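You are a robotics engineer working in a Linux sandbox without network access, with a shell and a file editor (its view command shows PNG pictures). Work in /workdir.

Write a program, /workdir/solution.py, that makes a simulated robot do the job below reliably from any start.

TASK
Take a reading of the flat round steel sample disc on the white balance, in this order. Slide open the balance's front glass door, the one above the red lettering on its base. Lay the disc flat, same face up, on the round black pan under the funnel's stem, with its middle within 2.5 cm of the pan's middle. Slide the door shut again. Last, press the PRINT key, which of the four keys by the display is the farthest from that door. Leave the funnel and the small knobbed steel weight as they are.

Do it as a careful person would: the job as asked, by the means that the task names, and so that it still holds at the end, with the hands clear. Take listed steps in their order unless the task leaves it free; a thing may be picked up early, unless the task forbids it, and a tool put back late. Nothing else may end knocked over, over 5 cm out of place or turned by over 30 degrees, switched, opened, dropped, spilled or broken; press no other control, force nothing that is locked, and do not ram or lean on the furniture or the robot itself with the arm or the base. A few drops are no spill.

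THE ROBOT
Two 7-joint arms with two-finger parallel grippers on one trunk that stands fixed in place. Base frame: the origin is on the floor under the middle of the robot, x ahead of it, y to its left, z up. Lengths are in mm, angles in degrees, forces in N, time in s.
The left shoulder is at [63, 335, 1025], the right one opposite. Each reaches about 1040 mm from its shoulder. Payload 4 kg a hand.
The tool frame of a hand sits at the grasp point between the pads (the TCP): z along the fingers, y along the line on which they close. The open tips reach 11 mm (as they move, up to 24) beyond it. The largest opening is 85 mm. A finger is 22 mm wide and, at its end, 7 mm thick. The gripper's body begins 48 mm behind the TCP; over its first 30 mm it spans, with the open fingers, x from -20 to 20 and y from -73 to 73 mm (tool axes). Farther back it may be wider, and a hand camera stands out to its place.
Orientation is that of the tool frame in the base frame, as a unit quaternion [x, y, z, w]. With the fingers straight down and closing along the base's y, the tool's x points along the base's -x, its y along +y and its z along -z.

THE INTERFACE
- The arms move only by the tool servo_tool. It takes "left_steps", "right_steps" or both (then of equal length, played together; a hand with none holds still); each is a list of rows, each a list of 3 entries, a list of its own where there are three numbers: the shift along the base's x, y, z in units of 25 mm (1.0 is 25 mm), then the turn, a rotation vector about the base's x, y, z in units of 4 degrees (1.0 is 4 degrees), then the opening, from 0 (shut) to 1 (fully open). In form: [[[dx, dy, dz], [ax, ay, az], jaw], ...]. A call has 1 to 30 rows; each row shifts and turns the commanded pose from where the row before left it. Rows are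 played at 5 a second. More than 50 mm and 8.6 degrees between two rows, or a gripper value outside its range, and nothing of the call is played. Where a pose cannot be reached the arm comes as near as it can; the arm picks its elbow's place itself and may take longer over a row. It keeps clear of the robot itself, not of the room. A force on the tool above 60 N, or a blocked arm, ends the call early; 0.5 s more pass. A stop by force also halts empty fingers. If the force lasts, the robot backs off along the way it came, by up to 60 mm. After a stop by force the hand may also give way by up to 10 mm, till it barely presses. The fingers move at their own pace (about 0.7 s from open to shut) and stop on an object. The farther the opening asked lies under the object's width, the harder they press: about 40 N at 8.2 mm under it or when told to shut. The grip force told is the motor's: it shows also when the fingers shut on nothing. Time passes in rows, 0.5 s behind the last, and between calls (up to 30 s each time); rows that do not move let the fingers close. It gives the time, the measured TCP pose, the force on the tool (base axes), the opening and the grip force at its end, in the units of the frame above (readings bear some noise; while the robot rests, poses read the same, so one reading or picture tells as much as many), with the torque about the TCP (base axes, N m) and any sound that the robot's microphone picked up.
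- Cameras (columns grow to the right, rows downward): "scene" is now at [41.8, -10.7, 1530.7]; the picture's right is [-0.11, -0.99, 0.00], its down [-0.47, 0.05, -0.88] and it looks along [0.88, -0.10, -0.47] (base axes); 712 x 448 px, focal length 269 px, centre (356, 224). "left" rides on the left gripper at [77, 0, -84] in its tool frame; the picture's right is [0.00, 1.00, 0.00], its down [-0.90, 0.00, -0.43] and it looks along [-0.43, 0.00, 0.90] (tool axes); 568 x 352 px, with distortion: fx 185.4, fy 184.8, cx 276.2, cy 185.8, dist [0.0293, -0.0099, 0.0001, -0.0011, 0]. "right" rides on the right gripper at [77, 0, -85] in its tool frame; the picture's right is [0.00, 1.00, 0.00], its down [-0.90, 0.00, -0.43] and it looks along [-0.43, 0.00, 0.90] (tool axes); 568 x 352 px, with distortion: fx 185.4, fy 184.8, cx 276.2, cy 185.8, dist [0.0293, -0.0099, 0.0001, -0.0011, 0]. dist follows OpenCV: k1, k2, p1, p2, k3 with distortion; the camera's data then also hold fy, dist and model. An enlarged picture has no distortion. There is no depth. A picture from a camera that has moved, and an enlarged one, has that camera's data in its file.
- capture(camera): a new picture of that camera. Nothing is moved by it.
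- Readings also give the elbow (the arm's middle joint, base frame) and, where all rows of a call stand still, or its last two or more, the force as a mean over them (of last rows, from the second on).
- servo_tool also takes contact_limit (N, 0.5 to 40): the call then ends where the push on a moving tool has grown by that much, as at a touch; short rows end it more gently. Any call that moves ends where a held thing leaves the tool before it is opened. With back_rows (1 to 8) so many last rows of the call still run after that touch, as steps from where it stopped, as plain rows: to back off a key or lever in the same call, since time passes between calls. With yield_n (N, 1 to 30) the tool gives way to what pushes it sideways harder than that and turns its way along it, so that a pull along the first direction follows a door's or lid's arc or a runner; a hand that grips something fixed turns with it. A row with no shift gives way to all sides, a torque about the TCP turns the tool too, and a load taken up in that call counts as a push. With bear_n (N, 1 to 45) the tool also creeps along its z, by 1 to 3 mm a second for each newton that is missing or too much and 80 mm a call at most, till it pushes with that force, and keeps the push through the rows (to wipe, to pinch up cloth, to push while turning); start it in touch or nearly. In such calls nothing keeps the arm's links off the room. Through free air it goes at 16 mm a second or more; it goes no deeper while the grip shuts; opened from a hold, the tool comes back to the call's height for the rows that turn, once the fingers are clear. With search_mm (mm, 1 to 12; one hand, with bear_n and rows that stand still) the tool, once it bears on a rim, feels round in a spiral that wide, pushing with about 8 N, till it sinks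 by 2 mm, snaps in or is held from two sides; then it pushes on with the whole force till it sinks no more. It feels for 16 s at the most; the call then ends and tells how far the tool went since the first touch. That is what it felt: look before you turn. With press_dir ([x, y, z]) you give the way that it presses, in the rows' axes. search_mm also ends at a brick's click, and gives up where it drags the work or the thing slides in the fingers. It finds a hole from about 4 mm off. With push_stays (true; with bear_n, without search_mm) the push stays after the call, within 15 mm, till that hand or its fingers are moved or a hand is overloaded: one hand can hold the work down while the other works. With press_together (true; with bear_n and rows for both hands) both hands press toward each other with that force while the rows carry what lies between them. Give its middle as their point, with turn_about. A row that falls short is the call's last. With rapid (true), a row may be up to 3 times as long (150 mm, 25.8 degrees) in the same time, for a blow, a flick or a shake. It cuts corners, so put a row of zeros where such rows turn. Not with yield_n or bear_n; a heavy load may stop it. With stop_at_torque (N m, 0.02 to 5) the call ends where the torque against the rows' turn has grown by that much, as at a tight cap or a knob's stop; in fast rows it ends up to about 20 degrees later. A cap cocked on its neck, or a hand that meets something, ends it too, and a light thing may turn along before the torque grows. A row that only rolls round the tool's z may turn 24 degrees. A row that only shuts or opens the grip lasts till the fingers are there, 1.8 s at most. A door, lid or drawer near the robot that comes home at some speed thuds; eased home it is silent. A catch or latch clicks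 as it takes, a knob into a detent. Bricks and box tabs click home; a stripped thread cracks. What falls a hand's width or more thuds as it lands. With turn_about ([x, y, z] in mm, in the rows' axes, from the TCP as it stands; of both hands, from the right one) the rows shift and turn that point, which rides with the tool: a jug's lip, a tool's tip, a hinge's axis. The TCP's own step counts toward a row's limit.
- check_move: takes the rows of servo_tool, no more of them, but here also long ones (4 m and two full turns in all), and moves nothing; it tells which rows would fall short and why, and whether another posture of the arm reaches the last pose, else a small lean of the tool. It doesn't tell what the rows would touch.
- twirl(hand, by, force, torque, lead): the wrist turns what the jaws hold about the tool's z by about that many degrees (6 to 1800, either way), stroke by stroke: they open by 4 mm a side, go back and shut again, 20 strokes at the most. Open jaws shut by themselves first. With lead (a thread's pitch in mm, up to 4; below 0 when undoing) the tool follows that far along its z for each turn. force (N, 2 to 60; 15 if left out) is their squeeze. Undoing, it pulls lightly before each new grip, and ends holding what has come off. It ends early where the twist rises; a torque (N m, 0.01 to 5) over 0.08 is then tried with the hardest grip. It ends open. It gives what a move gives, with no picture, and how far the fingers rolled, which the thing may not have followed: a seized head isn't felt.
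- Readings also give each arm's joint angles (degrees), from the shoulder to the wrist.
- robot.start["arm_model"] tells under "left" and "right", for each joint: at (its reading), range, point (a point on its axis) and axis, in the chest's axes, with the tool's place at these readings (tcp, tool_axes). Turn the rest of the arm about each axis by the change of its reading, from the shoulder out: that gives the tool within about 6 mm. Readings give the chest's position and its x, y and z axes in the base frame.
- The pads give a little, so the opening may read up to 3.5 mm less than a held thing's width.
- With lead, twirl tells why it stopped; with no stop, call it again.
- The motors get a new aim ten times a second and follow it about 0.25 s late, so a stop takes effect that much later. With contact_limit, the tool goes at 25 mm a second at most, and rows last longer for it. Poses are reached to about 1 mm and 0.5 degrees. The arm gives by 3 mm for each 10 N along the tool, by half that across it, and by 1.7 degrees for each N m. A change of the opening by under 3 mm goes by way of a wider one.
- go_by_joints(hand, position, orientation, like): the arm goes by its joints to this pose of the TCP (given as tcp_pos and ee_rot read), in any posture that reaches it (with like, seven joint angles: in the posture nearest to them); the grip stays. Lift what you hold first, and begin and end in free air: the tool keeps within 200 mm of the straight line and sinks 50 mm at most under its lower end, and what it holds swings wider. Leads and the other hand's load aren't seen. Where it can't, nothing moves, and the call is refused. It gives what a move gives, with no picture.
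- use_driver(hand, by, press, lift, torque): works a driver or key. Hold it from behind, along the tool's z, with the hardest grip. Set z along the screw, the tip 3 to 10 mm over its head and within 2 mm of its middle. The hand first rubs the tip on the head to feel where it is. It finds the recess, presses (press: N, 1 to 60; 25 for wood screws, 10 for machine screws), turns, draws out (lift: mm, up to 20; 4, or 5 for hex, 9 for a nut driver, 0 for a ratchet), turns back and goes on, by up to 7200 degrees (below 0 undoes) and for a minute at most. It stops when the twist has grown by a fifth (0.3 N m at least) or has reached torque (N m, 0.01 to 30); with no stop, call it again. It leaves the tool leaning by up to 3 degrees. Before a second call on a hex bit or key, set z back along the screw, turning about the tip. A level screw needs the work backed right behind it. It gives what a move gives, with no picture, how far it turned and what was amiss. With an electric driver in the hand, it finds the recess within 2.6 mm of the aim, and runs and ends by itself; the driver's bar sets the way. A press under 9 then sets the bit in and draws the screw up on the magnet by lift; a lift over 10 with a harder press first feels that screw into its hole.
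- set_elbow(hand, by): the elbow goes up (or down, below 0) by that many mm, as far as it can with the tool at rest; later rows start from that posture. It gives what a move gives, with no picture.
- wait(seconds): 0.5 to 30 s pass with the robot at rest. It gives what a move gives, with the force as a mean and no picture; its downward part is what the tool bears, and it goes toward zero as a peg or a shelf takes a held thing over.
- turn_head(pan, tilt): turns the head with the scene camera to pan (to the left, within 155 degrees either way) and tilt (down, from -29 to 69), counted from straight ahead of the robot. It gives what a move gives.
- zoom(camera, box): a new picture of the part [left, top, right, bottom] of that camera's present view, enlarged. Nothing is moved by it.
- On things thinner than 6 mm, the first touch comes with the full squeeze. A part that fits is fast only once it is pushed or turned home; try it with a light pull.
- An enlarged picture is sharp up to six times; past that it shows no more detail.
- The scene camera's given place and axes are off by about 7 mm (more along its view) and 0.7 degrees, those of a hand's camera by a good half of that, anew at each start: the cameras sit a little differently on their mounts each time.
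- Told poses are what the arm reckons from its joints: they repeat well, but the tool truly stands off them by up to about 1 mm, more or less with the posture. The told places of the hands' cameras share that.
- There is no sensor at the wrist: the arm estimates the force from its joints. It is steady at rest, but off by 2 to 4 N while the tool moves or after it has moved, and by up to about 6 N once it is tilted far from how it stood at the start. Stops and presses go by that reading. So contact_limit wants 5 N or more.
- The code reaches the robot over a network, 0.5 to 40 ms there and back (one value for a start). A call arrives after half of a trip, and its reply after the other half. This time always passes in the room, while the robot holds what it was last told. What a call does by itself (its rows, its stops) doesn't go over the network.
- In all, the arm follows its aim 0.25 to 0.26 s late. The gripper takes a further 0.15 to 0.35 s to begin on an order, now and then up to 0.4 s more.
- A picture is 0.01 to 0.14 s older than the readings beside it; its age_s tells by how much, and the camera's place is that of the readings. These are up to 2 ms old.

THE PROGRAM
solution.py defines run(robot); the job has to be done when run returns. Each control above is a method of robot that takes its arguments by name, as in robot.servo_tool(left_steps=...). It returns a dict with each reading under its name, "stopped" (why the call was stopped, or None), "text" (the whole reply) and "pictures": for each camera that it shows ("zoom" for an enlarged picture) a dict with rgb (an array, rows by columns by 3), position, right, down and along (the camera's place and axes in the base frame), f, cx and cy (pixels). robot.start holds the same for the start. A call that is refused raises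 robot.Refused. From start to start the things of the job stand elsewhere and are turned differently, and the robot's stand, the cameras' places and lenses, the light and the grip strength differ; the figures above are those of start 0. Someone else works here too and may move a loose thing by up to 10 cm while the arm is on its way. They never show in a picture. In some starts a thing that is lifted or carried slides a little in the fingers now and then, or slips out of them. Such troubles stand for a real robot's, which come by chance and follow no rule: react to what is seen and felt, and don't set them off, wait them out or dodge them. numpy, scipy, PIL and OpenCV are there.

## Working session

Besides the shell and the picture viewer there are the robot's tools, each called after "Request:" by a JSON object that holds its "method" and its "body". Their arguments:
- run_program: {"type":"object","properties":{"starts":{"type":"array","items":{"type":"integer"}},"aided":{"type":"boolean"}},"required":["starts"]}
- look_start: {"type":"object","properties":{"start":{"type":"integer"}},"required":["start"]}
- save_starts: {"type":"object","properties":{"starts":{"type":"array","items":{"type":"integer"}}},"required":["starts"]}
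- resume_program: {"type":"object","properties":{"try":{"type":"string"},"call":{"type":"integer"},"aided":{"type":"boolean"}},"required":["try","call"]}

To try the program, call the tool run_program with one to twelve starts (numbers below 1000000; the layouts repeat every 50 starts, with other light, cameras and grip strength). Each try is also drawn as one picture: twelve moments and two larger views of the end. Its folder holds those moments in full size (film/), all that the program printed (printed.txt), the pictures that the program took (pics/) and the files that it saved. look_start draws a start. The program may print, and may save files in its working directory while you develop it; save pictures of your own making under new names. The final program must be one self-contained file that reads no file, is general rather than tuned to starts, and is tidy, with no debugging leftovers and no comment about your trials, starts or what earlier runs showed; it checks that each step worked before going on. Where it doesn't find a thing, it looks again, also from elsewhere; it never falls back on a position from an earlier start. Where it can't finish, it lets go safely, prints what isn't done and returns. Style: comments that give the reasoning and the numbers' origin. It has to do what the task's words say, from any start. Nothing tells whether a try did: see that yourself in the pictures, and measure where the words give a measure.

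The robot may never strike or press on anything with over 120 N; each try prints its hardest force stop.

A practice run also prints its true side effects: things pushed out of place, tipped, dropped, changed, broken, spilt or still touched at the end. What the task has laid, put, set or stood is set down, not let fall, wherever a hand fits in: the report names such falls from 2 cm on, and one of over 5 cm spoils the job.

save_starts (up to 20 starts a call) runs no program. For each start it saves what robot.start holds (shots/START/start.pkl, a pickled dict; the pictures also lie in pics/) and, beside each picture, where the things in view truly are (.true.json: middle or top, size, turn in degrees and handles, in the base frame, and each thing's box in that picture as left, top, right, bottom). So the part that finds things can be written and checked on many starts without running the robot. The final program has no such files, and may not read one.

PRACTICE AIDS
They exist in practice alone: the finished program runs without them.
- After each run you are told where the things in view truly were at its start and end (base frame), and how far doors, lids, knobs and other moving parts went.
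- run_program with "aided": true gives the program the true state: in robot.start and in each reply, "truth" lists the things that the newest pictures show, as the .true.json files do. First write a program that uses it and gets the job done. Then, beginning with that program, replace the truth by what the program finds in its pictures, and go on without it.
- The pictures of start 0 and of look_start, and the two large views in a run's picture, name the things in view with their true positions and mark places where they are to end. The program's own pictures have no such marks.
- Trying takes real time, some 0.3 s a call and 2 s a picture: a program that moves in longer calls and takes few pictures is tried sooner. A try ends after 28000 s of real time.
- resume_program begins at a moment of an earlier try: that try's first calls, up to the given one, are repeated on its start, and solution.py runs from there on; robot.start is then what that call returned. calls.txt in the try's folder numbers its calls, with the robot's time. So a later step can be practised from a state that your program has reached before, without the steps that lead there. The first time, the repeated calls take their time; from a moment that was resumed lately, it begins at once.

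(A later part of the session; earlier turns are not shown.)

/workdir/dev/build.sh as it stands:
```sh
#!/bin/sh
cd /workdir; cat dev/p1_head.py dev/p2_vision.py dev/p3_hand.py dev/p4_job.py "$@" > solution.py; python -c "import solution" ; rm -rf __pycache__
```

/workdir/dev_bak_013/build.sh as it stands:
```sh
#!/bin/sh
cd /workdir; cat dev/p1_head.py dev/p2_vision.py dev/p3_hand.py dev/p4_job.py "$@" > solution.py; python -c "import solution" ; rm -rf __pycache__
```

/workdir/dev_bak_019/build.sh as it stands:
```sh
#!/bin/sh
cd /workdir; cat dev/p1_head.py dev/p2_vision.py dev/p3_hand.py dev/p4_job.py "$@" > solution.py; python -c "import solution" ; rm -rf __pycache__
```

Request:
{"method": "run_program", "body": {"starts": [3000,3101,3202,3303,3404,3505,3606,3707,3808,3909,4010,4111]}}

```text
start 3000: the program ran to its end; ended at 124 s after 85 calls; force stops 0; side effects: none; picture: runs/021_start3000/film.png
truly, at the start (base frame, mm): balance front door middle [742.0, 70.0, 1099.0], slid to 0.0 (shut 0.0, open 160.0); steel sample disc middle [638.0, -88.0, 914.0], turned 7.0 degrees; middle of the weighing pan top [825.0, 66.0, 1006.0], turned -90.0 degrees; steel check weight middle [580.0, -305.0, 930.0], turned -90.0 degrees
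truly, at the end (base frame, mm): balance front door middle [742.0, 70.0, 1099.0], slid to 0.0 (shut 0.0, open 160.0); steel sample disc middle [826.0, 65.0, 1010.0], turned 41.0 degrees; middle of the weighing pan top [825.0, 66.0, 1006.0], turned -90.0 degrees; balance print key middle [897.0, -105.0, 959.0], slid to -0.0 (shut 0.0, open 2.0); balance power key middle [777.0, -105.0, 959.0], slid to -0.0 (shut 0.0, open 2.0); balance tare key middle [817.0, -105.0, 959.0], slid to -0.0 (shut 0.0, open 2.0); balance calibrate key middle [857.0, -105.0, 959.0], slid to -0.0 (shut 0.0, open 2.0); steel check weight middle [580.0, -305.0, 930.0], turned -90.0 degrees; analytical balance middle [837.0, 42.0, 1072.0], turned -90.0 degrees; weighing pan middle [837.0, 79.0, 998.0], slid to 0.2 (shut 0.0, open 3.0); balance far door middle [934.0, 66.0, 1089.0], slid to 0.0 (shut 0.0, open 160.0); control pendant plug middle [475.0, 550.0, 922.0], turned -90.0 degrees; sample number dial middle [595.0, 597.0, 1050.0], turned to 0.0 degrees (shut 0.0, open 180.0); glass vial middle [1010.0, -228.0, 942.0], turned -90.0 degrees; glass vial middle [1010.0, -256.0, 942.0], turned -53.0 degrees; control pendant cord middle [497.0, 532.0, 919.0]
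truly, parts that move: balance front door slides from 0 (shut) to 160 (open) mm: 0 at the start, 0 to 160 on the way, 0 at the end; sample number dial turns from 0 (shut) to 180 (open) degrees: 0 at the start, 0 to 0 on the way, 0 at the end; balance print key slides from 0 (shut) to 2 (open) mm: -0 at the start, -0 to -0 on the way, -0 at the end; balance power key slides from 0 (shut) to 2 (open) mm: -0 at the start, -0 to -0 on the way, -0 at the end; balance tare key slides from 0 (shut) to 2 (open) mm: -0 at the start, -0 to -0 on the way, -0 at the end; balance calibrate key slides from 0 (shut) to 2 (open) mm: -0 at the start, -0 to -0 on the way, -0 at the end; weighing pan slides from 0 (shut) to 3 (open) mm: 0 at the start, 0 to 0.8 on the way, 0.2 at the end; balance far door slides from 0 (shut) to 160 (open) mm: 0 at the start, 0 to 0 on the way, 0 at the end
Done.

start 3101: the program ran to its end; ended at 223 s after 169 calls; force stops 0; side effects: none; picture: runs/021_start3101/film.png
truly, at the start (base frame, mm): balance front door middle [492.0, 120.0, 1099.0], slid to 0.0 (shut 0.0, open 160.0); steel sample disc middle [218.0, -47.0, 914.0], turned -98.0 degrees; middle of the weighing pan top [575.0, 116.0, 1006.0], turned -90.0 degrees; balance print key middle [647.0, -55.0, 959.0], slid to -0.0 (shut 0.0, open 2.0); steel check weight middle [284.0, -200.0, 930.0], turned -90.0 degrees; balance power key middle [527.0, -55.0, 959.0], slid to -0.0 (shut 0.0, open 2.0); balance tare key middle [567.0, -55.0, 959.0], slid to -0.0 (shut 0.0, open 2.0); balance calibrate key middle [607.0, -55.0, 959.0], slid to -0.0 (shut 0.0, open 2.0); weighing pan middle [587.0, 129.0, 998.0], slid to 0.0 (shut 0.0, open 3.0); analytical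 balance cord middle [428.0, 352.0, 919.0]; analytical balance middle [587.0, 92.0, 1072.0], turned -90.0 degrees; balance data plug middle [542.0, 274.0, 941.0], turned -90.0 degrees; red stop button middle [387.0, 555.0, 1117.0], slid to 0.0 (shut 0.0, open 5.0); analytical balance plug middle [445.0, 420.0, 922.0], turned -90.0 degrees; balance far door middle [684.0, 117.0, 1089.0], slid to 0.0 (shut 0.0, open 160.0); grey data lead middle [546.0, 406.0, 920.0]
truly, at the end (base frame, mm): balance front door middle [492.0, 120.0, 1099.0], slid to 0.0 (shut 0.0, open 160.0); steel sample disc middle [577.0, 114.0, 1010.0], turned -89.0 degrees; middle of the weighing pan top [575.0, 116.0, 1006.0], turned -90.0 degrees; balance print key middle [647.0, -55.0, 959.0], slid to -0.0 (shut 0.0, open 2.0); balance power key middle [527.0, -55.0, 959.0], slid to -0.0 (shut 0.0, open 2.0); balance tare key middle [567.0, -55.0, 959.0], slid to -0.0 (shut 0.0, open 2.0); balance calibrate key middle [607.0, -55.0, 959.0], slid to -0.0 (shut 0.0, open 2.0); steel check weight middle [284.0, -200.0, 930.0], turned -90.0 degrees; analytical balance middle [587.0, 92.0, 1072.0], turned -90.0 degrees; weighing pan middle [587.0, 129.0, 998.0], slid to 0.2 (shut 0.0, open 3.0); acrylic cabinet door middle [558.0, -682.0, 1163.0], turned to 0.0 degrees (shut 0.0, open 100.0); balance far door middle [684.0, 117.0, 1089.0], slid to 0.0 (shut 0.0, open 160.0); glass vial middle [760.0, -178.0, 942.0], turned -90.0 degrees; glass vial middle [760.0, -206.0, 942.0], turned -53.0 degrees; glass vial middle [759.0, -235.0, 942.0], turned -16.0 degrees; glass vial middle [793.0, -178.0, 942.0], turned 21.0 degrees
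truly, parts that move: balance front door slides from 0 (shut) to 160 (open) mm: 0 at the start, 0 to 160 on the way, 0 at the end; balance print key slides from 0 (shut) to 2 (open) mm: -0 at the start, -0 to 1.5 on the way, -0 at the end; balance power key slides from 0 (shut) to 2 (open) mm: -0 at the start, -0 to -0 on the way, -0 at the end; balance tare key slides from 0 (shut) to 2 (open) mm: -0 at the start, -0 to -0 on the way, -0 at the end; balance calibrate key slides from 0 (shut) to 2 (open) mm: -0 at the start, -0 to -0 on the way, -0 at the end; weighing pan slides from 0 (shut) to 3 (open) mm: 0 at the start, 0 to 0.5 on the way, 0.2 at the end; red stop button slides from 0 (shut) to 5 (open) mm: 0 at the start, 0 to 0 on the way, 0 at the end; balance far door slides from 0 (shut) to 160 (open) mm: 0 at the start, 0 to 0 on the way, 0 at the end
The disc slipped out of the fingers.
Done.

start 3202: the program ran to its end; ended at 179 s after 130 calls; force stops 0; side effects: none; picture: runs/021_start3202/film.png
truly, at the start (base frame, mm): balance front door middle [592.0, -80.0, 1099.0], slid to 0.0 (shut 0.0, open 160.0); steel sample disc middle [635.0, -424.0, 914.0], turned 53.0 degrees; middle of the weighing pan top [675.0, -84.0, 1006.0], turned -90.0 degrees; balance print key middle [747.0, -255.0, 959.0], slid to -0.0 (shut 0.0, open 2.0); analytical balance cord middle [528.0, 152.0, 919.0]; red stop button middle [487.0, 355.0, 1117.0], slid to 0.0 (shut 0.0, open 5.0); balance data plug middle [642.0, 74.0, 941.0], turned -90.0 degrees; analytical balance plug middle [545.0, 220.0, 922.0], turned -90.0 degrees; weighing pan middle [687.0, -71.0, 998.0], slid to 0.0 (shut 0.0, open 3.0); analytical balance middle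 [687.0, -108.0, 1072.0], turned -90.0 degrees; grey data lead middle [646.0, 206.0, 920.0]; balance far door middle [784.0, -84.0, 1089.0], slid to 0.0 (shut 0.0, open 160.0); sample number dial middle [445.0, 447.0, 1050.0], turned to 0.0 degrees (shut 0.0, open 180.0); pendant data plug middle [624.0, 338.0, 935.0], turned -74.0 degrees; balance power key middle [627.0, -255.0, 959.0], slid to -0.0 (shut 0.0, open 2.0); control pendant cord middle [347.0, 382.0, 919.0]
truly, at the end (base frame, mm): balance front door middle [592.0, -80.0, 1099.0], slid to 0.0 (shut 0.0, open 160.0); steel sample disc middle [676.0, -85.0, 1010.0], turned 100.0 degrees; middle of the weighing pan top [675.0, -84.0, 1006.0], turned -90.0 degrees; balance print key middle [747.0, -255.0, 959.0], slid to -0.0 (shut 0.0, open 2.0); balance power key middle [627.0, -255.0, 959.0], slid to -0.0 (shut 0.0, open 2.0); balance tare key middle [667.0, -255.0, 959.0], slid to -0.0 (shut 0.0, open 2.0); balance calibrate key middle [707.0, -255.0, 959.0], slid to -0.0 (shut 0.0, open 2.0); sample number dial middle [445.0, 447.0, 1050.0], turned to 0.0 degrees (shut 0.0, open 180.0); analytical balance middle [687.0, -108.0, 1072.0], turned -90.0 degrees; weighing pan middle [687.0, -71.0, 998.0], slid to 0.2 (shut 0.0, open 3.0); red stop button middle [487.0, 355.0, 1117.0], slid to 0.0 (shut 0.0, open 5.0); balance far door middle [784.0, -83.0, 1089.0], slid to 0.0 (shut 0.0, open 160.0); steel check weight middle [430.0, -566.0, 930.0], turned -90.0 degrees; control pendant plug middle [325.0, 400.0, 922.0], turned -90.0 degrees; glass vial middle [860.0, -378.0, 942.0], turned -90.0 degrees; glass vial middle [860.0, -406.0, 942.0], turned -53.0 degrees
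truly, parts that move: balance front door slides from 0 (shut) to 160 (open) mm: 0 at the start, 0 to 160 on the way, 0 at the end; balance print key slides from 0 (shut) to 2 (open) mm: -0 at the start, -0 to 1.5 on the way, -0 at the end; red stop button slides from 0 (shut) to 5 (open) mm: 0 at the start, 0 to 0 on the way, 0 at the end; weighing pan slides from 0 (shut) to 3 (open) mm: 0 at the start, 0 to 0.4 on the way, 0.2 at the end; balance far door slides from 0 (shut) to 160 (open) mm: 0 at the start, 0 to 0 on the way, 0 at the end; sample number dial turns from 0 (shut) to 180 (open) degrees: 0 at the start, 0 to 0 on the way, 0 at the end; balance power key slides from 0 (shut) to 2 (open) mm: -0 at the start, -0 to -0 on the way, -0 at the end; balance tare key slides from 0 (shut) to 2 (open) mm: -0 at the start, -0 to -0 on the way, -0 at the end
Done.

start 3303: the program ran to its end; ended at 133 s after 86 calls; force stops 0; side effects: none; picture: runs/021_start3303/film.png
truly, at the start (base frame, mm): balance front door middle [742.0, 70.0, 1099.0], slid to 0.0 (shut 0.0, open 160.0); steel sample disc middle [542.0, 13.0, 914.0], turned -2.0 degrees; middle of the weighing pan top [825.0, 66.0, 1006.0], turned -90.0 degrees; balance print key middle [897.0, -105.0, 959.0], slid to -0.0 (shut 0.0, open 2.0); steel check weight middle [580.0, -119.0, 930.0], turned -90.0 degrees
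truly, at the end (base frame, mm): balance front door middle [742.0, 70.0, 1099.0], slid to 0.0 (shut 0.0, open 160.0); steel sample disc middle [827.0, 65.0, 1010.0], turned 32.0 degrees; middle of the weighing pan top [825.0, 66.0, 1006.0], turned -90.0 degrees; balance print key middle [897.0, -105.0, 959.0], slid to -0.0 (shut 0.0, open 2.0); balance power key middle [777.0, -105.0, 959.0], slid to -0.0 (shut 0.0, open 2.0); balance tare key middle [817.0, -105.0, 959.0], slid to -0.0 (shut 0.0, open 2.0); steel check weight middle [580.0, -119.0, 930.0], turned -90.0 degrees; balance calibrate key middle [857.0, -105.0, 959.0], slid to -0.0 (shut 0.0, open 2.0); analytical balance middle [837.0, 42.0, 1072.0], turned -90.0 degrees; weighing pan middle [837.0, 79.0, 998.0], slid to 0.2 (shut 0.0, open 3.0); balance far door middle [934.0, 66.0, 1089.0], slid to 0.0 (shut 0.0, open 160.0); control pendant plug middle [475.0, 550.0, 922.0], turned -90.0 degrees; sample number dial middle [595.0, 597.0, 1050.0], turned to 0.0 degrees (shut 0.0, open 180.0); glass vial middle [1010.0, -228.0, 942.0], turned -90.0 degrees; glass vial middle [1010.0, -256.0, 942.0], turned -53.0 degrees; control pendant cord middle [497.0, 532.0, 919.0]
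truly, parts that move: balance front door slides from 0 (shut) to 160 (open) mm: 0 at the start, 0 to 160 on the way, 0 at the end; balance print key slides from 0 (shut) to 2 (open) mm: -0 at the start, -0 to 1 on the way, -0 at the end; sample number dial turns from 0 (shut) to 180 (open) degrees: 0 at the start, 0 to 0 on the way, 0 at the end; balance power key slides from 0 (shut) to 2 (open) mm: -0 at the start, -0 to -0 on the way, -0 at the end; balance tare key slides from 0 (shut) to 2 (open) mm: -0 at the start, -0 to -0 on the way, -0 at the end; balance calibrate key slides from 0 (shut) to 2 (open) mm: -0 at the start, -0 to -0 on the way, -0 at the end; weighing pan slides from 0 (shut) to 3 (open) mm: 0 at the start, 0 to 0.4 on the way, 0.2 at the end; balance far door slides from 0 (shut) to 160 (open) mm: 0 at the start, 0 to 0 on the way, 0 at the end
Done.

start 3404: the program ran to its end; ended at 125 s after 86 calls; force stops 0; side effects: none; picture: runs/021_start3404/film.png
truly, at the start (base frame, mm): balance front door middle [592.0, 20.0, 1099.0], slid to 0.0 (shut 0.0, open 160.0); steel sample disc middle [370.0, -42.0, 914.0], turned 140.0 degrees; middle of the weighing pan top [675.0, 16.0, 1006.0], turned -90.0 degrees; balance print key middle [747.0, -155.0, 959.0], slid to -0.0 (shut 0.0, open 2.0); sample number dial middle [445.0, 547.0, 1050.0], turned to 0.0 degrees (shut 0.0, open 180.0); red stop button middle [487.0, 455.0, 1117.0], slid to 0.0 (shut 0.0, open 5.0); control pendant plug middle [325.0, 500.0, 922.0], turned -90.0 degrees; control pendant cord middle [347.0, 482.0, 919.0]; control pendant middle [585.0, 562.0, 1020.0], turned -74.0 degrees; balance power key middle [627.0, -155.0, 959.0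], slid to -0.0 (shut 0.0, open 2.0); steel check weight middle [430.0, -419.0, 930.0], turned -90.0 degrees; balance tare key middle [667.0, -155.0, 959.0], slid to -0.0 (shut 0.0, open 2.0); pendant data plug middle [624.0, 438.0, 935.0], turned -74.0 degrees; analytical balance plug middle [545.0, 320.0, 922.0], turned -90.0 degrees; analytical balance middle [687.0, -8.0, 1072.0], turned -90.0 degrees; balance calibrate key middle [707.0, -155.0, 959.0], slid to -0.0 (shut 0.0, open 2.0)
truly, at the end (base frame, mm): balance front door middle [592.0, 20.0, 1099.0], slid to 0.0 (shut 0.0, open 160.0); steel sample disc middle [674.0, 16.0, 1010.0], turned 172.0 degrees; middle of the weighing pan top [675.0, 16.0, 1006.0], turned -90.0 degrees; balance print key middle [747.0, -155.0, 959.0], slid to -0.0 (shut 0.0, open 2.0); balance power key middle [627.0, -155.0, 959.0], slid to -0.0 (shut 0.0, open 2.0); balance tare key middle [667.0, -155.0, 959.0], slid to -0.0 (shut 0.0, open 2.0); balance calibrate key middle [707.0, -155.0, 959.0], slid to -0.0 (shut 0.0, open 2.0); sample number dial middle [445.0, 547.0, 1050.0], turned to 0.0 degrees (shut 0.0, open 180.0); red stop button middle [487.0, 455.0, 1117.0], slid to 0.0 (shut 0.0, open 5.0); analytical balance middle [687.0, -8.0, 1072.0], turned -90.0 degrees; weighing pan middle [687.0, 29.0, 998.0], slid to 0.2 (shut 0.0, open 3.0); steel check weight middle [430.0, -419.0, 930.0], turned -90.0 degrees; control pendant plug middle [325.0, 500.0, 922.0], turned -90.0 degrees; control pendant cord middle [347.0, 482.0, 919.0]; balance far door middle [784.0, 16.0, 1089.0], slid to 0.0 (shut 0.0, open 160.0); glass vial middle [860.0, -278.0, 942.0], turned -90.0 degrees
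truly, parts that move: balance front door slides from 0 (shut) to 160 (open) mm: 0 at the start, 0 to 160 on the way, 0 at the end; balance print key slides from 0 (shut) to 2 (open) mm: -0 at the start, -0 to 1.5 on the way, -0 at the end; sample number dial turns from 0 (shut) to 180 (open) degrees: 0 at the start, 0 to 0 on the way, 0 at the end; red stop button slides from 0 (shut) to 5 (open) mm: 0 at the start, 0 to 0 on the way, 0 at the end; balance power key slides from 0 (shut) to 2 (open) mm: -0 at the start, -0 to -0 on the way, -0 at the end; balance tare key slides from 0 (shut) to 2 (open) mm: -0 at the start, -0 to -0 on the way, -0 at the end; balance calibrate key slides from 0 (shut) to 2 (open) mm: -0 at the start, -0 to -0 on the way, -0 at the end; weighing pan slides from 0 (shut) to 3 (open) mm: 0 at the start, 0 to 0.4 on the way, 0.2 at the end
Done.

start 3505: the program ran to its end; ended at 101 s after 90 calls; force stops 0; side effects: none; picture: runs/021_start3505/film.png
truly, at the start (base frame, mm): balance front door middle [492.0, 20.0, 1099.0], slid to 0.0 (shut 0.0, open 160.0); steel sample disc middle [176.0, -291.0, 914.0], turned 68.0 degrees; middle of the weighing pan top [575.0, 16.0, 1006.0], turned -90.0 degrees; balance print key middle [647.0, -155.0, 959.0], slid to -0.0 (shut 0.0, open 2.0); weighing pan middle [587.0, 29.0, 998.0], slid to 0.0 (shut 0.0, open 3.0); steel check weight middle [330.0, -254.0, 930.0], turned -90.0 degrees; analytical balance middle [587.0, -8.0, 1072.0], turned -90.0 degrees; balance data plug middle [542.0, 174.0, 941.0], turned -90.0 degrees; analytical balance cord middle [428.0, 252.0, 919.0]; balance far door middle [684.0, 17.0, 1089.0], slid to 0.0 (shut 0.0, open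 160.0); balance power key middle [527.0, -155.0, 959.0], slid to -0.0 (shut 0.0, open 2.0); analytical balance plug middle [445.0, 320.0, 922.0], turned -90.0 degrees; balance tare key middle [567.0, -155.0, 959.0], slid to -0.0 (shut 0.0, open 2.0); grey data lead middle [546.0, 306.0, 920.0]; balance calibrate key middle [607.0, -155.0, 959.0], slid to -0.0 (shut 0.0, open 2.0)
truly, at the end (base frame, mm): balance front door middle [492.0, 180.0, 1099.0], slid to 160.0 (shut 0.0, open 160.0); steel sample disc middle [176.0, -291.0, 914.0], turned 68.0 degrees; middle of the weighing pan top [575.0, 16.0, 1006.0], turned -90.0 degrees; balance print key middle [647.0, -155.0, 959.0], slid to -0.0 (shut 0.0, open 2.0); steel check weight middle [330.0, -254.0, 930.0], turned -90.0 degrees; control pendant middle [485.0, 562.0, 1020.0], turned -74.0 degrees; control pendant plug middle [225.0, 500.0, 922.0], turned -90.0 degrees; control pendant cord middle [247.0, 482.0, 919.0]; balance power key middle [527.0, -155.0, 959.0], slid to -0.0 (shut 0.0, open 2.0); pendant data plug middle [524.0, 439.0, 935.0], turned -74.0 degrees; balance tare key middle [567.0, -155.0, 959.0], slid to -0.0 (shut 0.0, open 2.0); analytical balance plug middle [445.0, 320.0, 922.0], turned -90.0 degrees; balance calibrate key middle [607.0, -155.0, 959.0], slid to -0.0 (shut 0.0, open 2.0); analytical balance cord middle [428.0, 252.0, 919.0]
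truly, parts that move: balance front door slides from 0 (shut) to 160 (open) mm: 0 at the start, 0 to 160 on the way, 160 at the end; balance print key slides from 0 (shut) to 2 (open) mm: -0 at the start, -0 to -0 on the way, -0 at the end; weighing pan slides from 0 (shut) to 3 (open) mm: 0 at the start, 0 to 0 on the way, 0 at the end; balance far door slides from 0 (shut) to 160 (open) mm: 0 at the start, 0 to 0 on the way, 0 at the end; balance power key slides from 0 (shut) to 2 (open) mm: -0 at the start, -0 to -0 on the way, -0 at the end; balance tare key slides from 0 (shut) to 2 (open) mm: -0 at the start, -0 to -0 on the way, -0 at the end; balance calibrate key slides from 0 (shut) to 2 (open) mm: -0 at the start, -0 to -0 on the way, -0 at the end
Could not lay the disc on the pan: the right hand fell 33 mm short of a pose.
Could not lay the disc on the pan: the right hand was stopped: stopped in row 20 (right hand): the arm was blocked (forearm on something outside); the commanded pose is now the measured one.
Could not lay the disc on the pan: the right hand was stopped: stopped in row 20 (right hand): the arm was blocked (forearm on something outside); the commanded pose is now the measured one.
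Not done: lay the disc on the pan, shut the door, press PRINT.

start 3606: the program ran to its end; ended at 210 s after 163 calls; force stops 0; side effects: none; picture: runs/021_start3606/film.png
truly, at the start (base frame, mm): balance front door middle [492.0, 120.0, 1099.0], slid to 0.0 (shut 0.0, open 160.0); steel sample disc middle [180.0, 68.0, 914.0], turned -104.0 degrees; middle of the weighing pan top [575.0, 116.0, 1006.0], turned -90.0 degrees; balance print key middle [647.0, -55.0, 959.0], slid to -0.0 (shut 0.0, open 2.0); steel check weight middle [330.0, -80.0, 930.0], turned -90.0 degrees; balance power key middle [527.0, -55.0, 959.0], slid to -0.0 (shut 0.0, open 2.0); balance tare key middle [567.0, -55.0, 959.0], slid to -0.0 (shut 0.0, open 2.0); analytical balance cord middle [428.0, 352.0, 919.0]; balance calibrate key middle [607.0, -55.0, 959.0], slid to -0.0 (shut 0.0, open 2.0); weighing pan middle [587.0, 129.0, 998.0], slid to 0.0 (shut 0.0, open 3.0); analytical balance middle [587.0, 92.0, 1072.0], turned -90.0 degrees; balance data plug middle [542.0, 274.0, 941.0], turned -90.0 degrees; analytical balance plug middle [445.0, 420.0, 922.0], turned -90.0 degrees; red stop button middle [387.0, 555.0, 1117.0], slid to 0.0 (shut 0.0, open 5.0); balance far door middle [684.0, 117.0, 1089.0], slid to 0.0 (shut 0.0, open 160.0); grey data lead middle [546.0, 406.0, 920.0]
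truly, at the end (base frame, mm): balance front door middle [492.0, 120.0, 1099.0], slid to 0.0 (shut 0.0, open 160.0); steel sample disc middle [576.0, 114.0, 1010.0], turned -79.0 degrees; middle of the weighing pan top [575.0, 116.0, 1006.0], turned -90.0 degrees; balance power key middle [527.0, -55.0, 959.0], slid to -0.0 (shut 0.0, open 2.0); steel check weight middle [330.0, -80.0, 930.0], turned -90.0 degrees; analytical balance middle [587.0, 92.0, 1072.0], turned -90.0 degrees; weighing pan middle [587.0, 129.0, 998.0], slid to 0.2 (shut 0.0, open 3.0); acrylic cabinet door middle [558.0, -682.0, 1163.0], turned to 0.0 degrees (shut 0.0, open 100.0); balance far door middle [684.0, 117.0, 1089.0], slid to 0.0 (shut 0.0, open 160.0); balance data plug middle [542.0, 274.0, 941.0], turned -90.0 degrees; black vial rack middle [841.0, -207.0, 923.0], turned -91.0 degrees
truly, parts that move: balance front door slides from 0 (shut) to 160 (open) mm: 0 at the start, 0 to 160 on the way, 0 at the end; balance print key slides from 0 (shut) to 2 (open) mm: -0 at the start, -0 to 1.5 on the way, -0 at the end; balance power key slides from 0 (shut) to 2 (open) mm: -0 at the start, -0 to -0 on the way, -0 at the end; balance tare key slides from 0 (shut) to 2 (open) mm: -0 at the start, -0 to -0 on the way, -0 at the end; balance calibrate key slides from 0 (shut) to 2 (open) mm: -0 at the start, -0 to -0 on the way, -0 at the end; weighing pan slides from 0 (shut) to 3 (open) mm: 0 at the start, 0 to 0.4 on the way, 0.2 at the end; red stop button slides from 0 (shut) to 5 (open) mm: 0 at the start, 0 to 0 on the way, 0 at the end; balance far door slides from 0 (shut) to 160 (open) mm: 0 at the start, 0 to 0 on the way, 0 at the end
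The disc slipped out of the fingers.
Done.

start 3707: the program ran to its end; ended at 101 s after 67 calls; force stops 0; side effects: none; picture: runs/021_start3707/film.png
truly, at the start (base frame, mm): balance front door middle [842.0, 170.0, 1099.0], slid to 0.0 (shut 0.0, open 160.0); steel sample disc middle [708.0, -232.0, 914.0], turned 84.0 degrees; middle of the weighing pan top [925.0, 166.0, 1006.0], turned -90.0 degrees
truly, at the end (base frame, mm): balance front door middle [842.0, 330.0, 1099.0], slid to 160.0 (shut 0.0, open 160.0); steel sample disc middle [708.0, -232.0, 914.0], turned 84.0 degrees; middle of the weighing pan top [925.0, 166.0, 1006.0], turned -90.0 degrees; analytical balance middle [937.0, 142.0, 1072.0], turned -90.0 degrees; weighing pan middle [937.0, 179.0, 998.0], slid to 0.0 (shut 0.0, open 3.0); balance far door middle [1034.0, 167.0, 1089.0], slid to 0.1 (shut 0.0, open 160.0); steel check weight middle [768.0, -150.0, 930.0], turned -90.0 degrees; balance data plug middle [892.0, 324.0, 941.0], turned -90.0 degrees; analytical balance cord middle [778.0, 402.0, 919.0]; analytical balance plug middle [795.0, 470.0, 922.0], turned -90.0 degrees; glass vial middle [1110.0, -127.0, 942.0], turned -90.0 degrees; grey data lead middle [895.0, 457.0, 920.0]; glass vial middle [1143.0, -128.0, 942.0], turned 21.0 degrees
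truly, parts that move: balance front door slides from 0 (shut) to 160 (open) mm: 0 at the start, 0 to 160 on the way, 160 at the end; sample number dial turns from 0 (shut) to 180 (open) degrees: 0 at the start, 0 to 0 on the way, 0 at the end; balance print key slides from 0 (shut) to 2 (open) mm: -0 at the start, -0 to -0 on the way, -0 at the end; balance power key slides from 0 (shut) to 2 (open) mm: -0 at the start, -0 to -0 on the way, -0 at the end; balance tare key slides from 0 (shut) to 2 (open) mm: -0 at the start, -0 to -0 on the way, -0 at the end; balance calibrate key slides from 0 (shut) to 2 (open) mm: -0 at the start, -0 to -0 on the way, -0 at the end; weighing pan slides from 0 (shut) to 3 (open) mm: 0 at the start, 0 to 0 on the way, 0 at the end; balance far door slides from 0 (shut) to 160 (open) mm: 0 at the start, 0 to 0.1 on the way, 0.1 at the end
Could not open the door: the door did not come to its stop.
Could not open the door: the door glass is not where it was seen.
Could not open the door: the door glass is not where it was seen.
Not done: open the door, lay the disc on the pan, shut the door, press PRINT.

start 3808: the program ran to its end; ended at 157 s after 116 calls; force stops 0; side effects: none; picture: runs/021_start3808/film.png
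truly, at the start (base frame, mm): balance front door middle [592.0, 120.0, 1099.0], slid to 0.0 (shut 0.0, open 160.0); steel sample disc middle [273.0, 105.0, 914.0], turned -89.0 degrees; middle of the weighing pan top [675.0, 116.0, 1006.0], turned -90.0 degrees; balance print key middle [747.0, -55.0, 959.0], slid to -0.0 (shut 0.0, open 2.0); steel check weight middle [430.0, -139.0, 930.0], turned -90.0 degrees; balance power key middle [627.0, -55.0, 959.0], slid to -0.0 (shut 0.0, open 2.0); balance tare key middle [667.0, -55.0, 959.0], slid to -0.0 (shut 0.0, open 2.0); balance calibrate key middle [707.0, -55.0, 959.0], slid to -0.0 (shut 0.0, open 2.0); analytical balance cord middle [528.0, 352.0, 919.0]; analytical balance middle [687.0, 92.0, 1072.0], turned -90.0 degrees; weighing pan middle [687.0, 129.0, 998.0], slid to 0.0 (shut 0.0, open 3.0); red stop button middle [487.0, 555.0, 1117.0], slid to 0.0 (shut 0.0, open 5.0); balance data plug middle [642.0, 274.0, 941.0], turned -90.0 degrees
truly, at the end (base frame, mm): balance front door middle [592.0, 120.0, 1099.0], slid to 0.0 (shut 0.0, open 160.0); steel sample disc middle [677.0, 115.0, 1010.0], turned -88.0 degrees; middle of the weighing pan top [675.0, 116.0, 1006.0], turned -90.0 degrees; balance print key middle [747.0, -55.0, 959.0], slid to -0.0 (shut 0.0, open 2.0); balance power key middle [627.0, -55.0, 959.0], slid to -0.0 (shut 0.0, open 2.0); balance tare key middle [667.0, -55.0, 959.0], slid to -0.0 (shut 0.0, open 2.0); steel check weight middle [430.0, -139.0, 930.0], turned -90.0 degrees; balance calibrate key middle [707.0, -55.0, 959.0], slid to -0.0 (shut 0.0, open 2.0); red stop button middle [487.0, 555.0, 1117.0], slid to 0.0 (shut 0.0, open 5.0); sample number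 dial middle [444.0, 647.0, 1050.0], turned to 0.0 degrees (shut 0.0, open 180.0); analytical balance middle [687.0, 92.0, 1072.0], turned -90.0 degrees; weighing pan middle [687.0, 129.0, 998.0], slid to 0.2 (shut 0.0, open 3.0); control pendant plug middle [325.0, 600.0, 922.0], turned -90.0 degrees; control pendant cord middle [347.0, 582.0, 919.0]; balance far door middle [784.0, 117.0, 1089.0], slid to 0.0 (shut 0.0, open 160.0); glass vial middle [860.0, -177.0, 942.0], turned -90.0 degrees
truly, parts that move: balance front door slides from 0 (shut) to 160 (open) mm: 0 at the start, 0 to 160 on the way, 0 at the end; balance print key slides from 0 (shut) to 2 (open) mm: -0 at the start, -0 to 1.5 on the way, -0 at the end; balance power key slides from 0 (shut) to 2 (open) mm: -0 at the start, -0 to -0 on the way, -0 at the end; balance tare key slides from 0 (shut) to 2 (open) mm: -0 at the start, -0 to -0 on the way, -0 at the end; balance calibrate key slides from 0 (shut) to 2 (open) mm: -0 at the start, -0 to -0 on the way, -0 at the end; weighing pan slides from 0 (shut) to 3 (open) mm: 0 at the start, 0 to 0.5 on the way, 0.2 at the end; red stop button slides from 0 (shut) to 5 (open) mm: 0 at the start, 0 to 0 on the way, 0 at the end; sample number dial turns from 0 (shut) to 180 (open) degrees: 0 at the start, 0 to 0 on the way, 0 at the end
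Done.

start 3909: the program ran to its end; ended at 127 s after 85 calls; force stops 0; side effects: none; picture: runs/021_start3909/film.png
truly, at the start (base frame, mm): balance front door middle [592.0, 20.0, 1099.0], slid to 0.0 (shut 0.0, open 160.0); steel sample disc middle [451.0, 29.0, 914.0], turned -90.0 degrees; middle of the weighing pan top [675.0, 16.0, 1006.0], turned -90.0 degrees; balance print key middle [747.0, -155.0, 959.0], slid to -0.0 (shut 0.0, open 2.0); steel check weight middle [465.0, -300.0, 930.0], turned -90.0 degrees; analytical balance cord middle [528.0, 252.0, 919.0]; red stop button middle [487.0, 455.0, 1117.0], slid to 0.0 (shut 0.0, open 5.0); balance power key middle [627.0, -155.0, 959.0], slid to -0.0 (shut 0.0, open 2.0); analytical balance plug middle [545.0, 320.0, 922.0], turned -90.0 degrees; balance data plug middle [642.0, 174.0, 941.0], turned -90.0 degrees; weighing pan middle [687.0, 29.0, 998.0], slid to 0.0 (shut 0.0, open 3.0); balance tare key middle [667.0, -155.0, 959.0], slid to -0.0 (shut 0.0, open 2.0); analytical balance middle [687.0, -8.0, 1072.0], turned -90.0 degrees; grey data lead middle [646.0, 306.0, 920.0]; balance calibrate key middle [707.0, -155.0, 959.0], slid to -0.0 (shut 0.0, open 2.0); control pendant cord middle [347.0, 482.0, 919.0]
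truly, at the end (base frame, mm): balance front door middle [592.0, 20.0, 1099.0], slid to 0.0 (shut 0.0, open 160.0); steel sample disc middle [676.0, 16.0, 1010.0], turned -73.0 degrees; middle of the weighing pan top [675.0, 16.0, 1006.0], turned -90.0 degrees; balance print key middle [747.0, -155.0, 959.0], slid to -0.0 (shut 0.0, open 2.0); balance power key middle [627.0, -155.0, 959.0], slid to -0.0 (shut 0.0, open 2.0); balance tare key middle [667.0, -155.0, 959.0], slid to -0.0 (shut 0.0, open 2.0); steel check weight middle [465.0, -300.0, 930.0], turned -90.0 degrees; balance calibrate key middle [707.0, -155.0, 959.0], slid to -0.0 (shut 0.0, open 2.0); sample number dial middle [445.0, 547.0, 1050.0], turned to 0.0 degrees (shut 0.0, open 180.0); red stop button middle [487.0, 455.0, 1117.0], slid to 0.0 (shut 0.0, open 5.0); analytical balance middle [687.0, -8.0, 1072.0], turned -90.0 degrees; weighing pan middle [687.0, 29.0, 998.0], slid to 0.2 (shut 0.0, open 3.0); control pendant plug middle [325.0, 500.0, 922.0], turned -90.0 degrees; control pendant cord middle [347.0, 482.0, 919.0]; balance far door middle [784.0, 17.0, 1089.0], slid to 0.0 (shut 0.0, open 160.0); glass vial middle [860.0, -278.0, 942.0], turned -90.0 degrees
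truly, parts that move: balance front door slides from 0 (shut) to 160 (open) mm: 0 at the start, 0 to 160 on the way, 0 at the end; balance print key slides from 0 (shut) to 2 (open) mm: -0 at the start, -0 to 1.5 on the way, -0 at the end; red stop button slides from 0 (shut) to 5 (open) mm: 0 at the start, 0 to 0 on the way, 0 at the end; balance power key slides from 0 (shut) to 2 (open) mm: -0 at the start, -0 to -0 on the way, -0 at the end; weighing pan slides from 0 (shut) to 3 (open) mm: 0 at the start, 0 to 0.4 on the way, 0.2 at the end; balance tare key slides from 0 (shut) to 2 (open) mm: -0 at the start, -0 to -0 on the way, -0 at the end; balance calibrate key slides from 0 (shut) to 2 (open) mm: -0 at the start, -0 to -0 on the way, -0 at the end; sample number dial turns from 0 (shut) to 180 (open) degrees: 0 at the start, 0 to 0 on the way, 0 at the end
Done.

start 4010: the program ran to its end; ended at 143 s after 97 calls; force stops 0; side effects: none; picture: runs/021_start4010/film.png
truly, at the start (base frame, mm): balance front door middle [492.0, 70.0, 1099.0], slid to 0.0 (shut 0.0, open 160.0); steel sample disc middle [435.0, -86.0, 914.0], turned 147.0 degrees; middle of the weighing pan top [575.0, 66.0, 1006.0], turned -90.0 degrees; balance print key middle [647.0, -105.0, 959.0], slid to -0.0 (shut 0.0, open 2.0); steel check weight middle [330.0, -160.0, 930.0], turned -90.0 degrees; balance power key middle [527.0, -105.0, 959.0], slid to -0.0 (shut 0.0, open 2.0); weighing pan middle [587.0, 79.0, 998.0], slid to 0.0 (shut 0.0, open 3.0); analytical balance middle [587.0, 42.0, 1072.0], turned -90.0 degrees; analytical balance cord middle [428.0, 302.0, 919.0]; balance data plug middle [542.0, 224.0, 941.0], turned -90.0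 degrees; red stop button middle [387.0, 505.0, 1117.0], slid to 0.0 (shut 0.0, open 5.0); balance tare key middle [567.0, -105.0, 959.0], slid to -0.0 (shut 0.0, open 2.0); balance far door middle [684.0, 67.0, 1089.0], slid to 0.0 (shut 0.0, open 160.0); analytical balance plug middle [445.0, 370.0, 922.0], turned -90.0 degrees; balance calibrate key middle [607.0, -105.0, 959.0], slid to -0.0 (shut 0.0, open 2.0); grey data lead middle [546.0, 356.0, 920.0]
truly, at the end (base frame, mm): balance front door middle [492.0, 70.0, 1099.0], slid to 0.0 (shut 0.0, open 160.0); steel sample disc middle [577.0, 65.0, 1010.0], turned 178.0 degrees; middle of the weighing pan top [575.0, 66.0, 1006.0], turned -90.0 degrees; balance print key middle [647.0, -105.0, 959.0], slid to -0.0 (shut 0.0, open 2.0); balance power key middle [527.0, -105.0, 959.0], slid to -0.0 (shut 0.0, open 2.0); balance tare key middle [567.0, -105.0, 959.0], slid to -0.0 (shut 0.0, open 2.0); steel check weight middle [330.0, -160.0, 930.0], turned -90.0 degrees; balance calibrate key middle [607.0, -105.0, 959.0], slid to -0.0 (shut 0.0, open 2.0); analytical balance middle [587.0, 42.0, 1072.0], turned -90.0 degrees; weighing pan middle [587.0, 79.0, 998.0], slid to 0.2 (shut 0.0, open 3.0); acrylic cabinet door middle [558.0, -732.0, 1163.0], turned to 0.0 degrees (shut 0.0, open 100.0); balance far door middle [684.0, 67.0, 1089.0], slid to 0.0 (shut 0.0, open 160.0); glass vial middle [760.0, -228.0, 942.0], turned -90.0 degrees; glass vial middle [760.0, -256.0, 942.0], turned -53.0 degrees; glass vial middle [759.0, -285.0, 942.0], turned -16.0 degrees; glass vial middle [793.0, -228.0, 942.0], turned 21.0 degrees
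truly, parts that move: balance front door slides from 0 (shut) to 160 (open) mm: 0 at the start, 0 to 160 on the way, 0 at the end; balance print key slides from 0 (shut) to 2 (open) mm: -0 at the start, -0 to 1.5 on the way, -0 at the end; balance power key slides from 0 (shut) to 2 (open) mm: -0 at the start, -0 to -0 on the way, -0 at the end; weighing pan slides from 0 (shut) to 3 (open) mm: 0 at the start, 0 to 0.3 on the way, 0.2 at the end; red stop button slides from 0 (shut) to 5 (open) mm: 0 at the start, 0 to 0 on the way, 0 at the end; balance tare key slides from 0 (shut) to 2 (open) mm: -0 at the start, -0 to -0 on the way, -0 at the end; balance far door slides from 0 (shut) to 160 (open) mm: 0 at the start, 0 to 0 on the way, 0 at the end; balance calibrate key slides from 0 (shut) to 2 (open) mm: -0 at the start, -0 to -0 on the way, -0 at the end
Done.

start 4111: the program ran to its end; ended at 170 s after 125 calls; force stops 0; side effects: none; picture: runs/021_start4111/film.png
truly, at the start (base frame, mm): balance front door middle [492.0, 120.0, 1099.0], slid to 0.0 (shut 0.0, open 160.0); steel sample disc middle [268.0, -44.0, 914.0], turned 52.0 degrees; middle of the weighing pan top [575.0, 116.0, 1006.0], turned -90.0 degrees; balance print key middle [647.0, -55.0, 959.0], slid to -0.0 (shut 0.0, open 2.0); red stop button middle [387.0, 555.0, 1117.0], slid to 0.0 (shut 0.0, open 5.0); sample number dial middle [345.0, 647.0, 1050.0], turned to 0.0 degrees (shut 0.0, open 180.0); steel check weight middle [330.0, -116.0, 930.0], turned -90.0 degrees; control pendant plug middle [225.0, 600.0, 922.0], turned -90.0 degrees; control pendant cord middle [247.0, 582.0, 919.0]; control pendant middle [485.0, 662.0, 1020.0],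 turned -74.0 degrees; balance power key middle [527.0, -55.0, 959.0], slid to -0.0 (shut 0.0, open 2.0); balance tare key middle [567.0, -55.0, 959.0], slid to -0.0 (shut 0.0, open 2.0); balance calibrate key middle [607.0, -55.0, 959.0], slid to -0.0 (shut 0.0, open 2.0); analytical balance plug middle [445.0, 420.0, 922.0], turned -90.0 degrees; pendant data plug middle [524.0, 539.0, 935.0], turned -74.0 degrees; analytical balance middle [587.0, 92.0, 1072.0], turned -90.0 degrees
truly, at the end (base frame, mm): balance front door middle [492.0, 120.0, 1099.0], slid to 0.0 (shut 0.0, open 160.0); steel sample disc middle [577.0, 115.0, 1010.0], turned 100.0 degrees; middle of the weighing pan top [575.0, 116.0, 1006.0], turned -90.0 degrees; balance print key middle [647.0, -55.0, 959.0], slid to -0.0 (shut 0.0, open 2.0); balance power key middle [527.0, -55.0, 959.0], slid to -0.0 (shut 0.0, open 2.0); balance tare key middle [567.0, -55.0, 959.0], slid to -0.0 (shut 0.0, open 2.0); steel check weight middle [330.0, -116.0, 930.0], turned -90.0 degrees; balance calibrate key middle [607.0, -55.0, 959.0], slid to -0.0 (shut 0.0, open 2.0); analytical balance middle [587.0, 92.0, 1072.0], turned -90.0 degrees; weighing pan middle [587.0, 129.0, 998.0], slid to 0.2 (shut 0.0, open 3.0); acrylic cabinet door middle [558.0, -682.0, 1163.0], turned to 0.0 degrees (shut 0.0, open 100.0); balance far door middle [684.0, 117.0, 1089.0], slid to 0.0 (shut 0.0, open 160.0); glass vial middle [760.0, -178.0, 942.0], turned -90.0 degrees; glass vial middle [760.0, -206.0, 942.0], turned -53.0 degrees; glass vial middle [759.0, -235.0, 942.0], turned -16.0 degrees; glass vial middle [793.0, -178.0, 942.0], turned 21.0 degrees
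truly, parts that move: balance front door slides from 0 (shut) to 160 (open) mm: 0 at the start, 0 to 160 on the way, 0 at the end; balance print key slides from 0 (shut) to 2 (open) mm: -0 at the start, -0 to 1.5 on the way, -0 at the end; red stop button slides from 0 (shut) to 5 (open) mm: 0 at the start, 0 to 0 on the way, 0 at the end; sample number dial turns from 0 (shut) to 180 (open) degrees: 0 at the start, 0 to 0 on the way, 0 at the end; balance power key slides from 0 (shut) to 2 (open) mm: -0 at the start, -0 to -0 on the way, -0 at the end; balance tare key slides from 0 (shut) to 2 (open) mm: -0 at the start, -0 to -0 on the way, -0 at the end; balance calibrate key slides from 0 (shut) to 2 (open) mm: -0 at the start, -0 to -0 on the way, -0 at the end; weighing pan slides from 0 (shut) to 3 (open) mm: 0 at the start, 0 to 0.4 on the way, 0.2 at the end
The disc slipped out of the fingers.
Done.
```

View /workdir/runs/021_start3505/film.png

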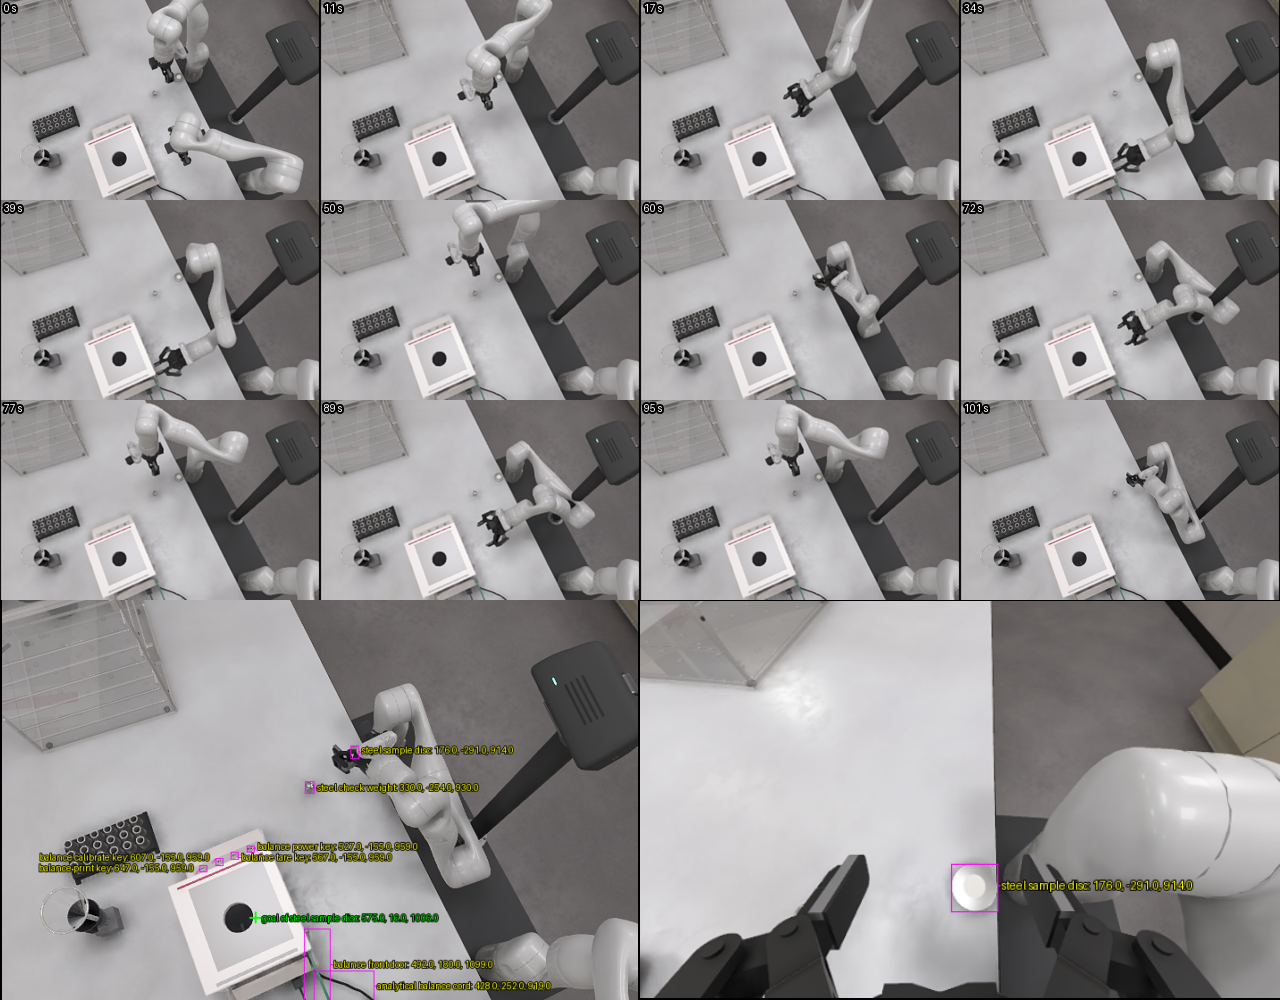

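```bash
cd /workdir; sh dev/build.sh dev/spy.py; ls runs/021_start3505 runs/021_start3505/film
```

```text
runs/021_start3505:
calls.txt
film
film.png
pics
printed.txt
solution.py

runs/021_start3505/film:
00_0s.png
01_11s.png
02_17s.png
03_34s.png
04_39s.png
05_50s.png
06_60s.png
07_72s.png
08_77s.png
09_89s.png
10_95s.png
11_101s.png
```

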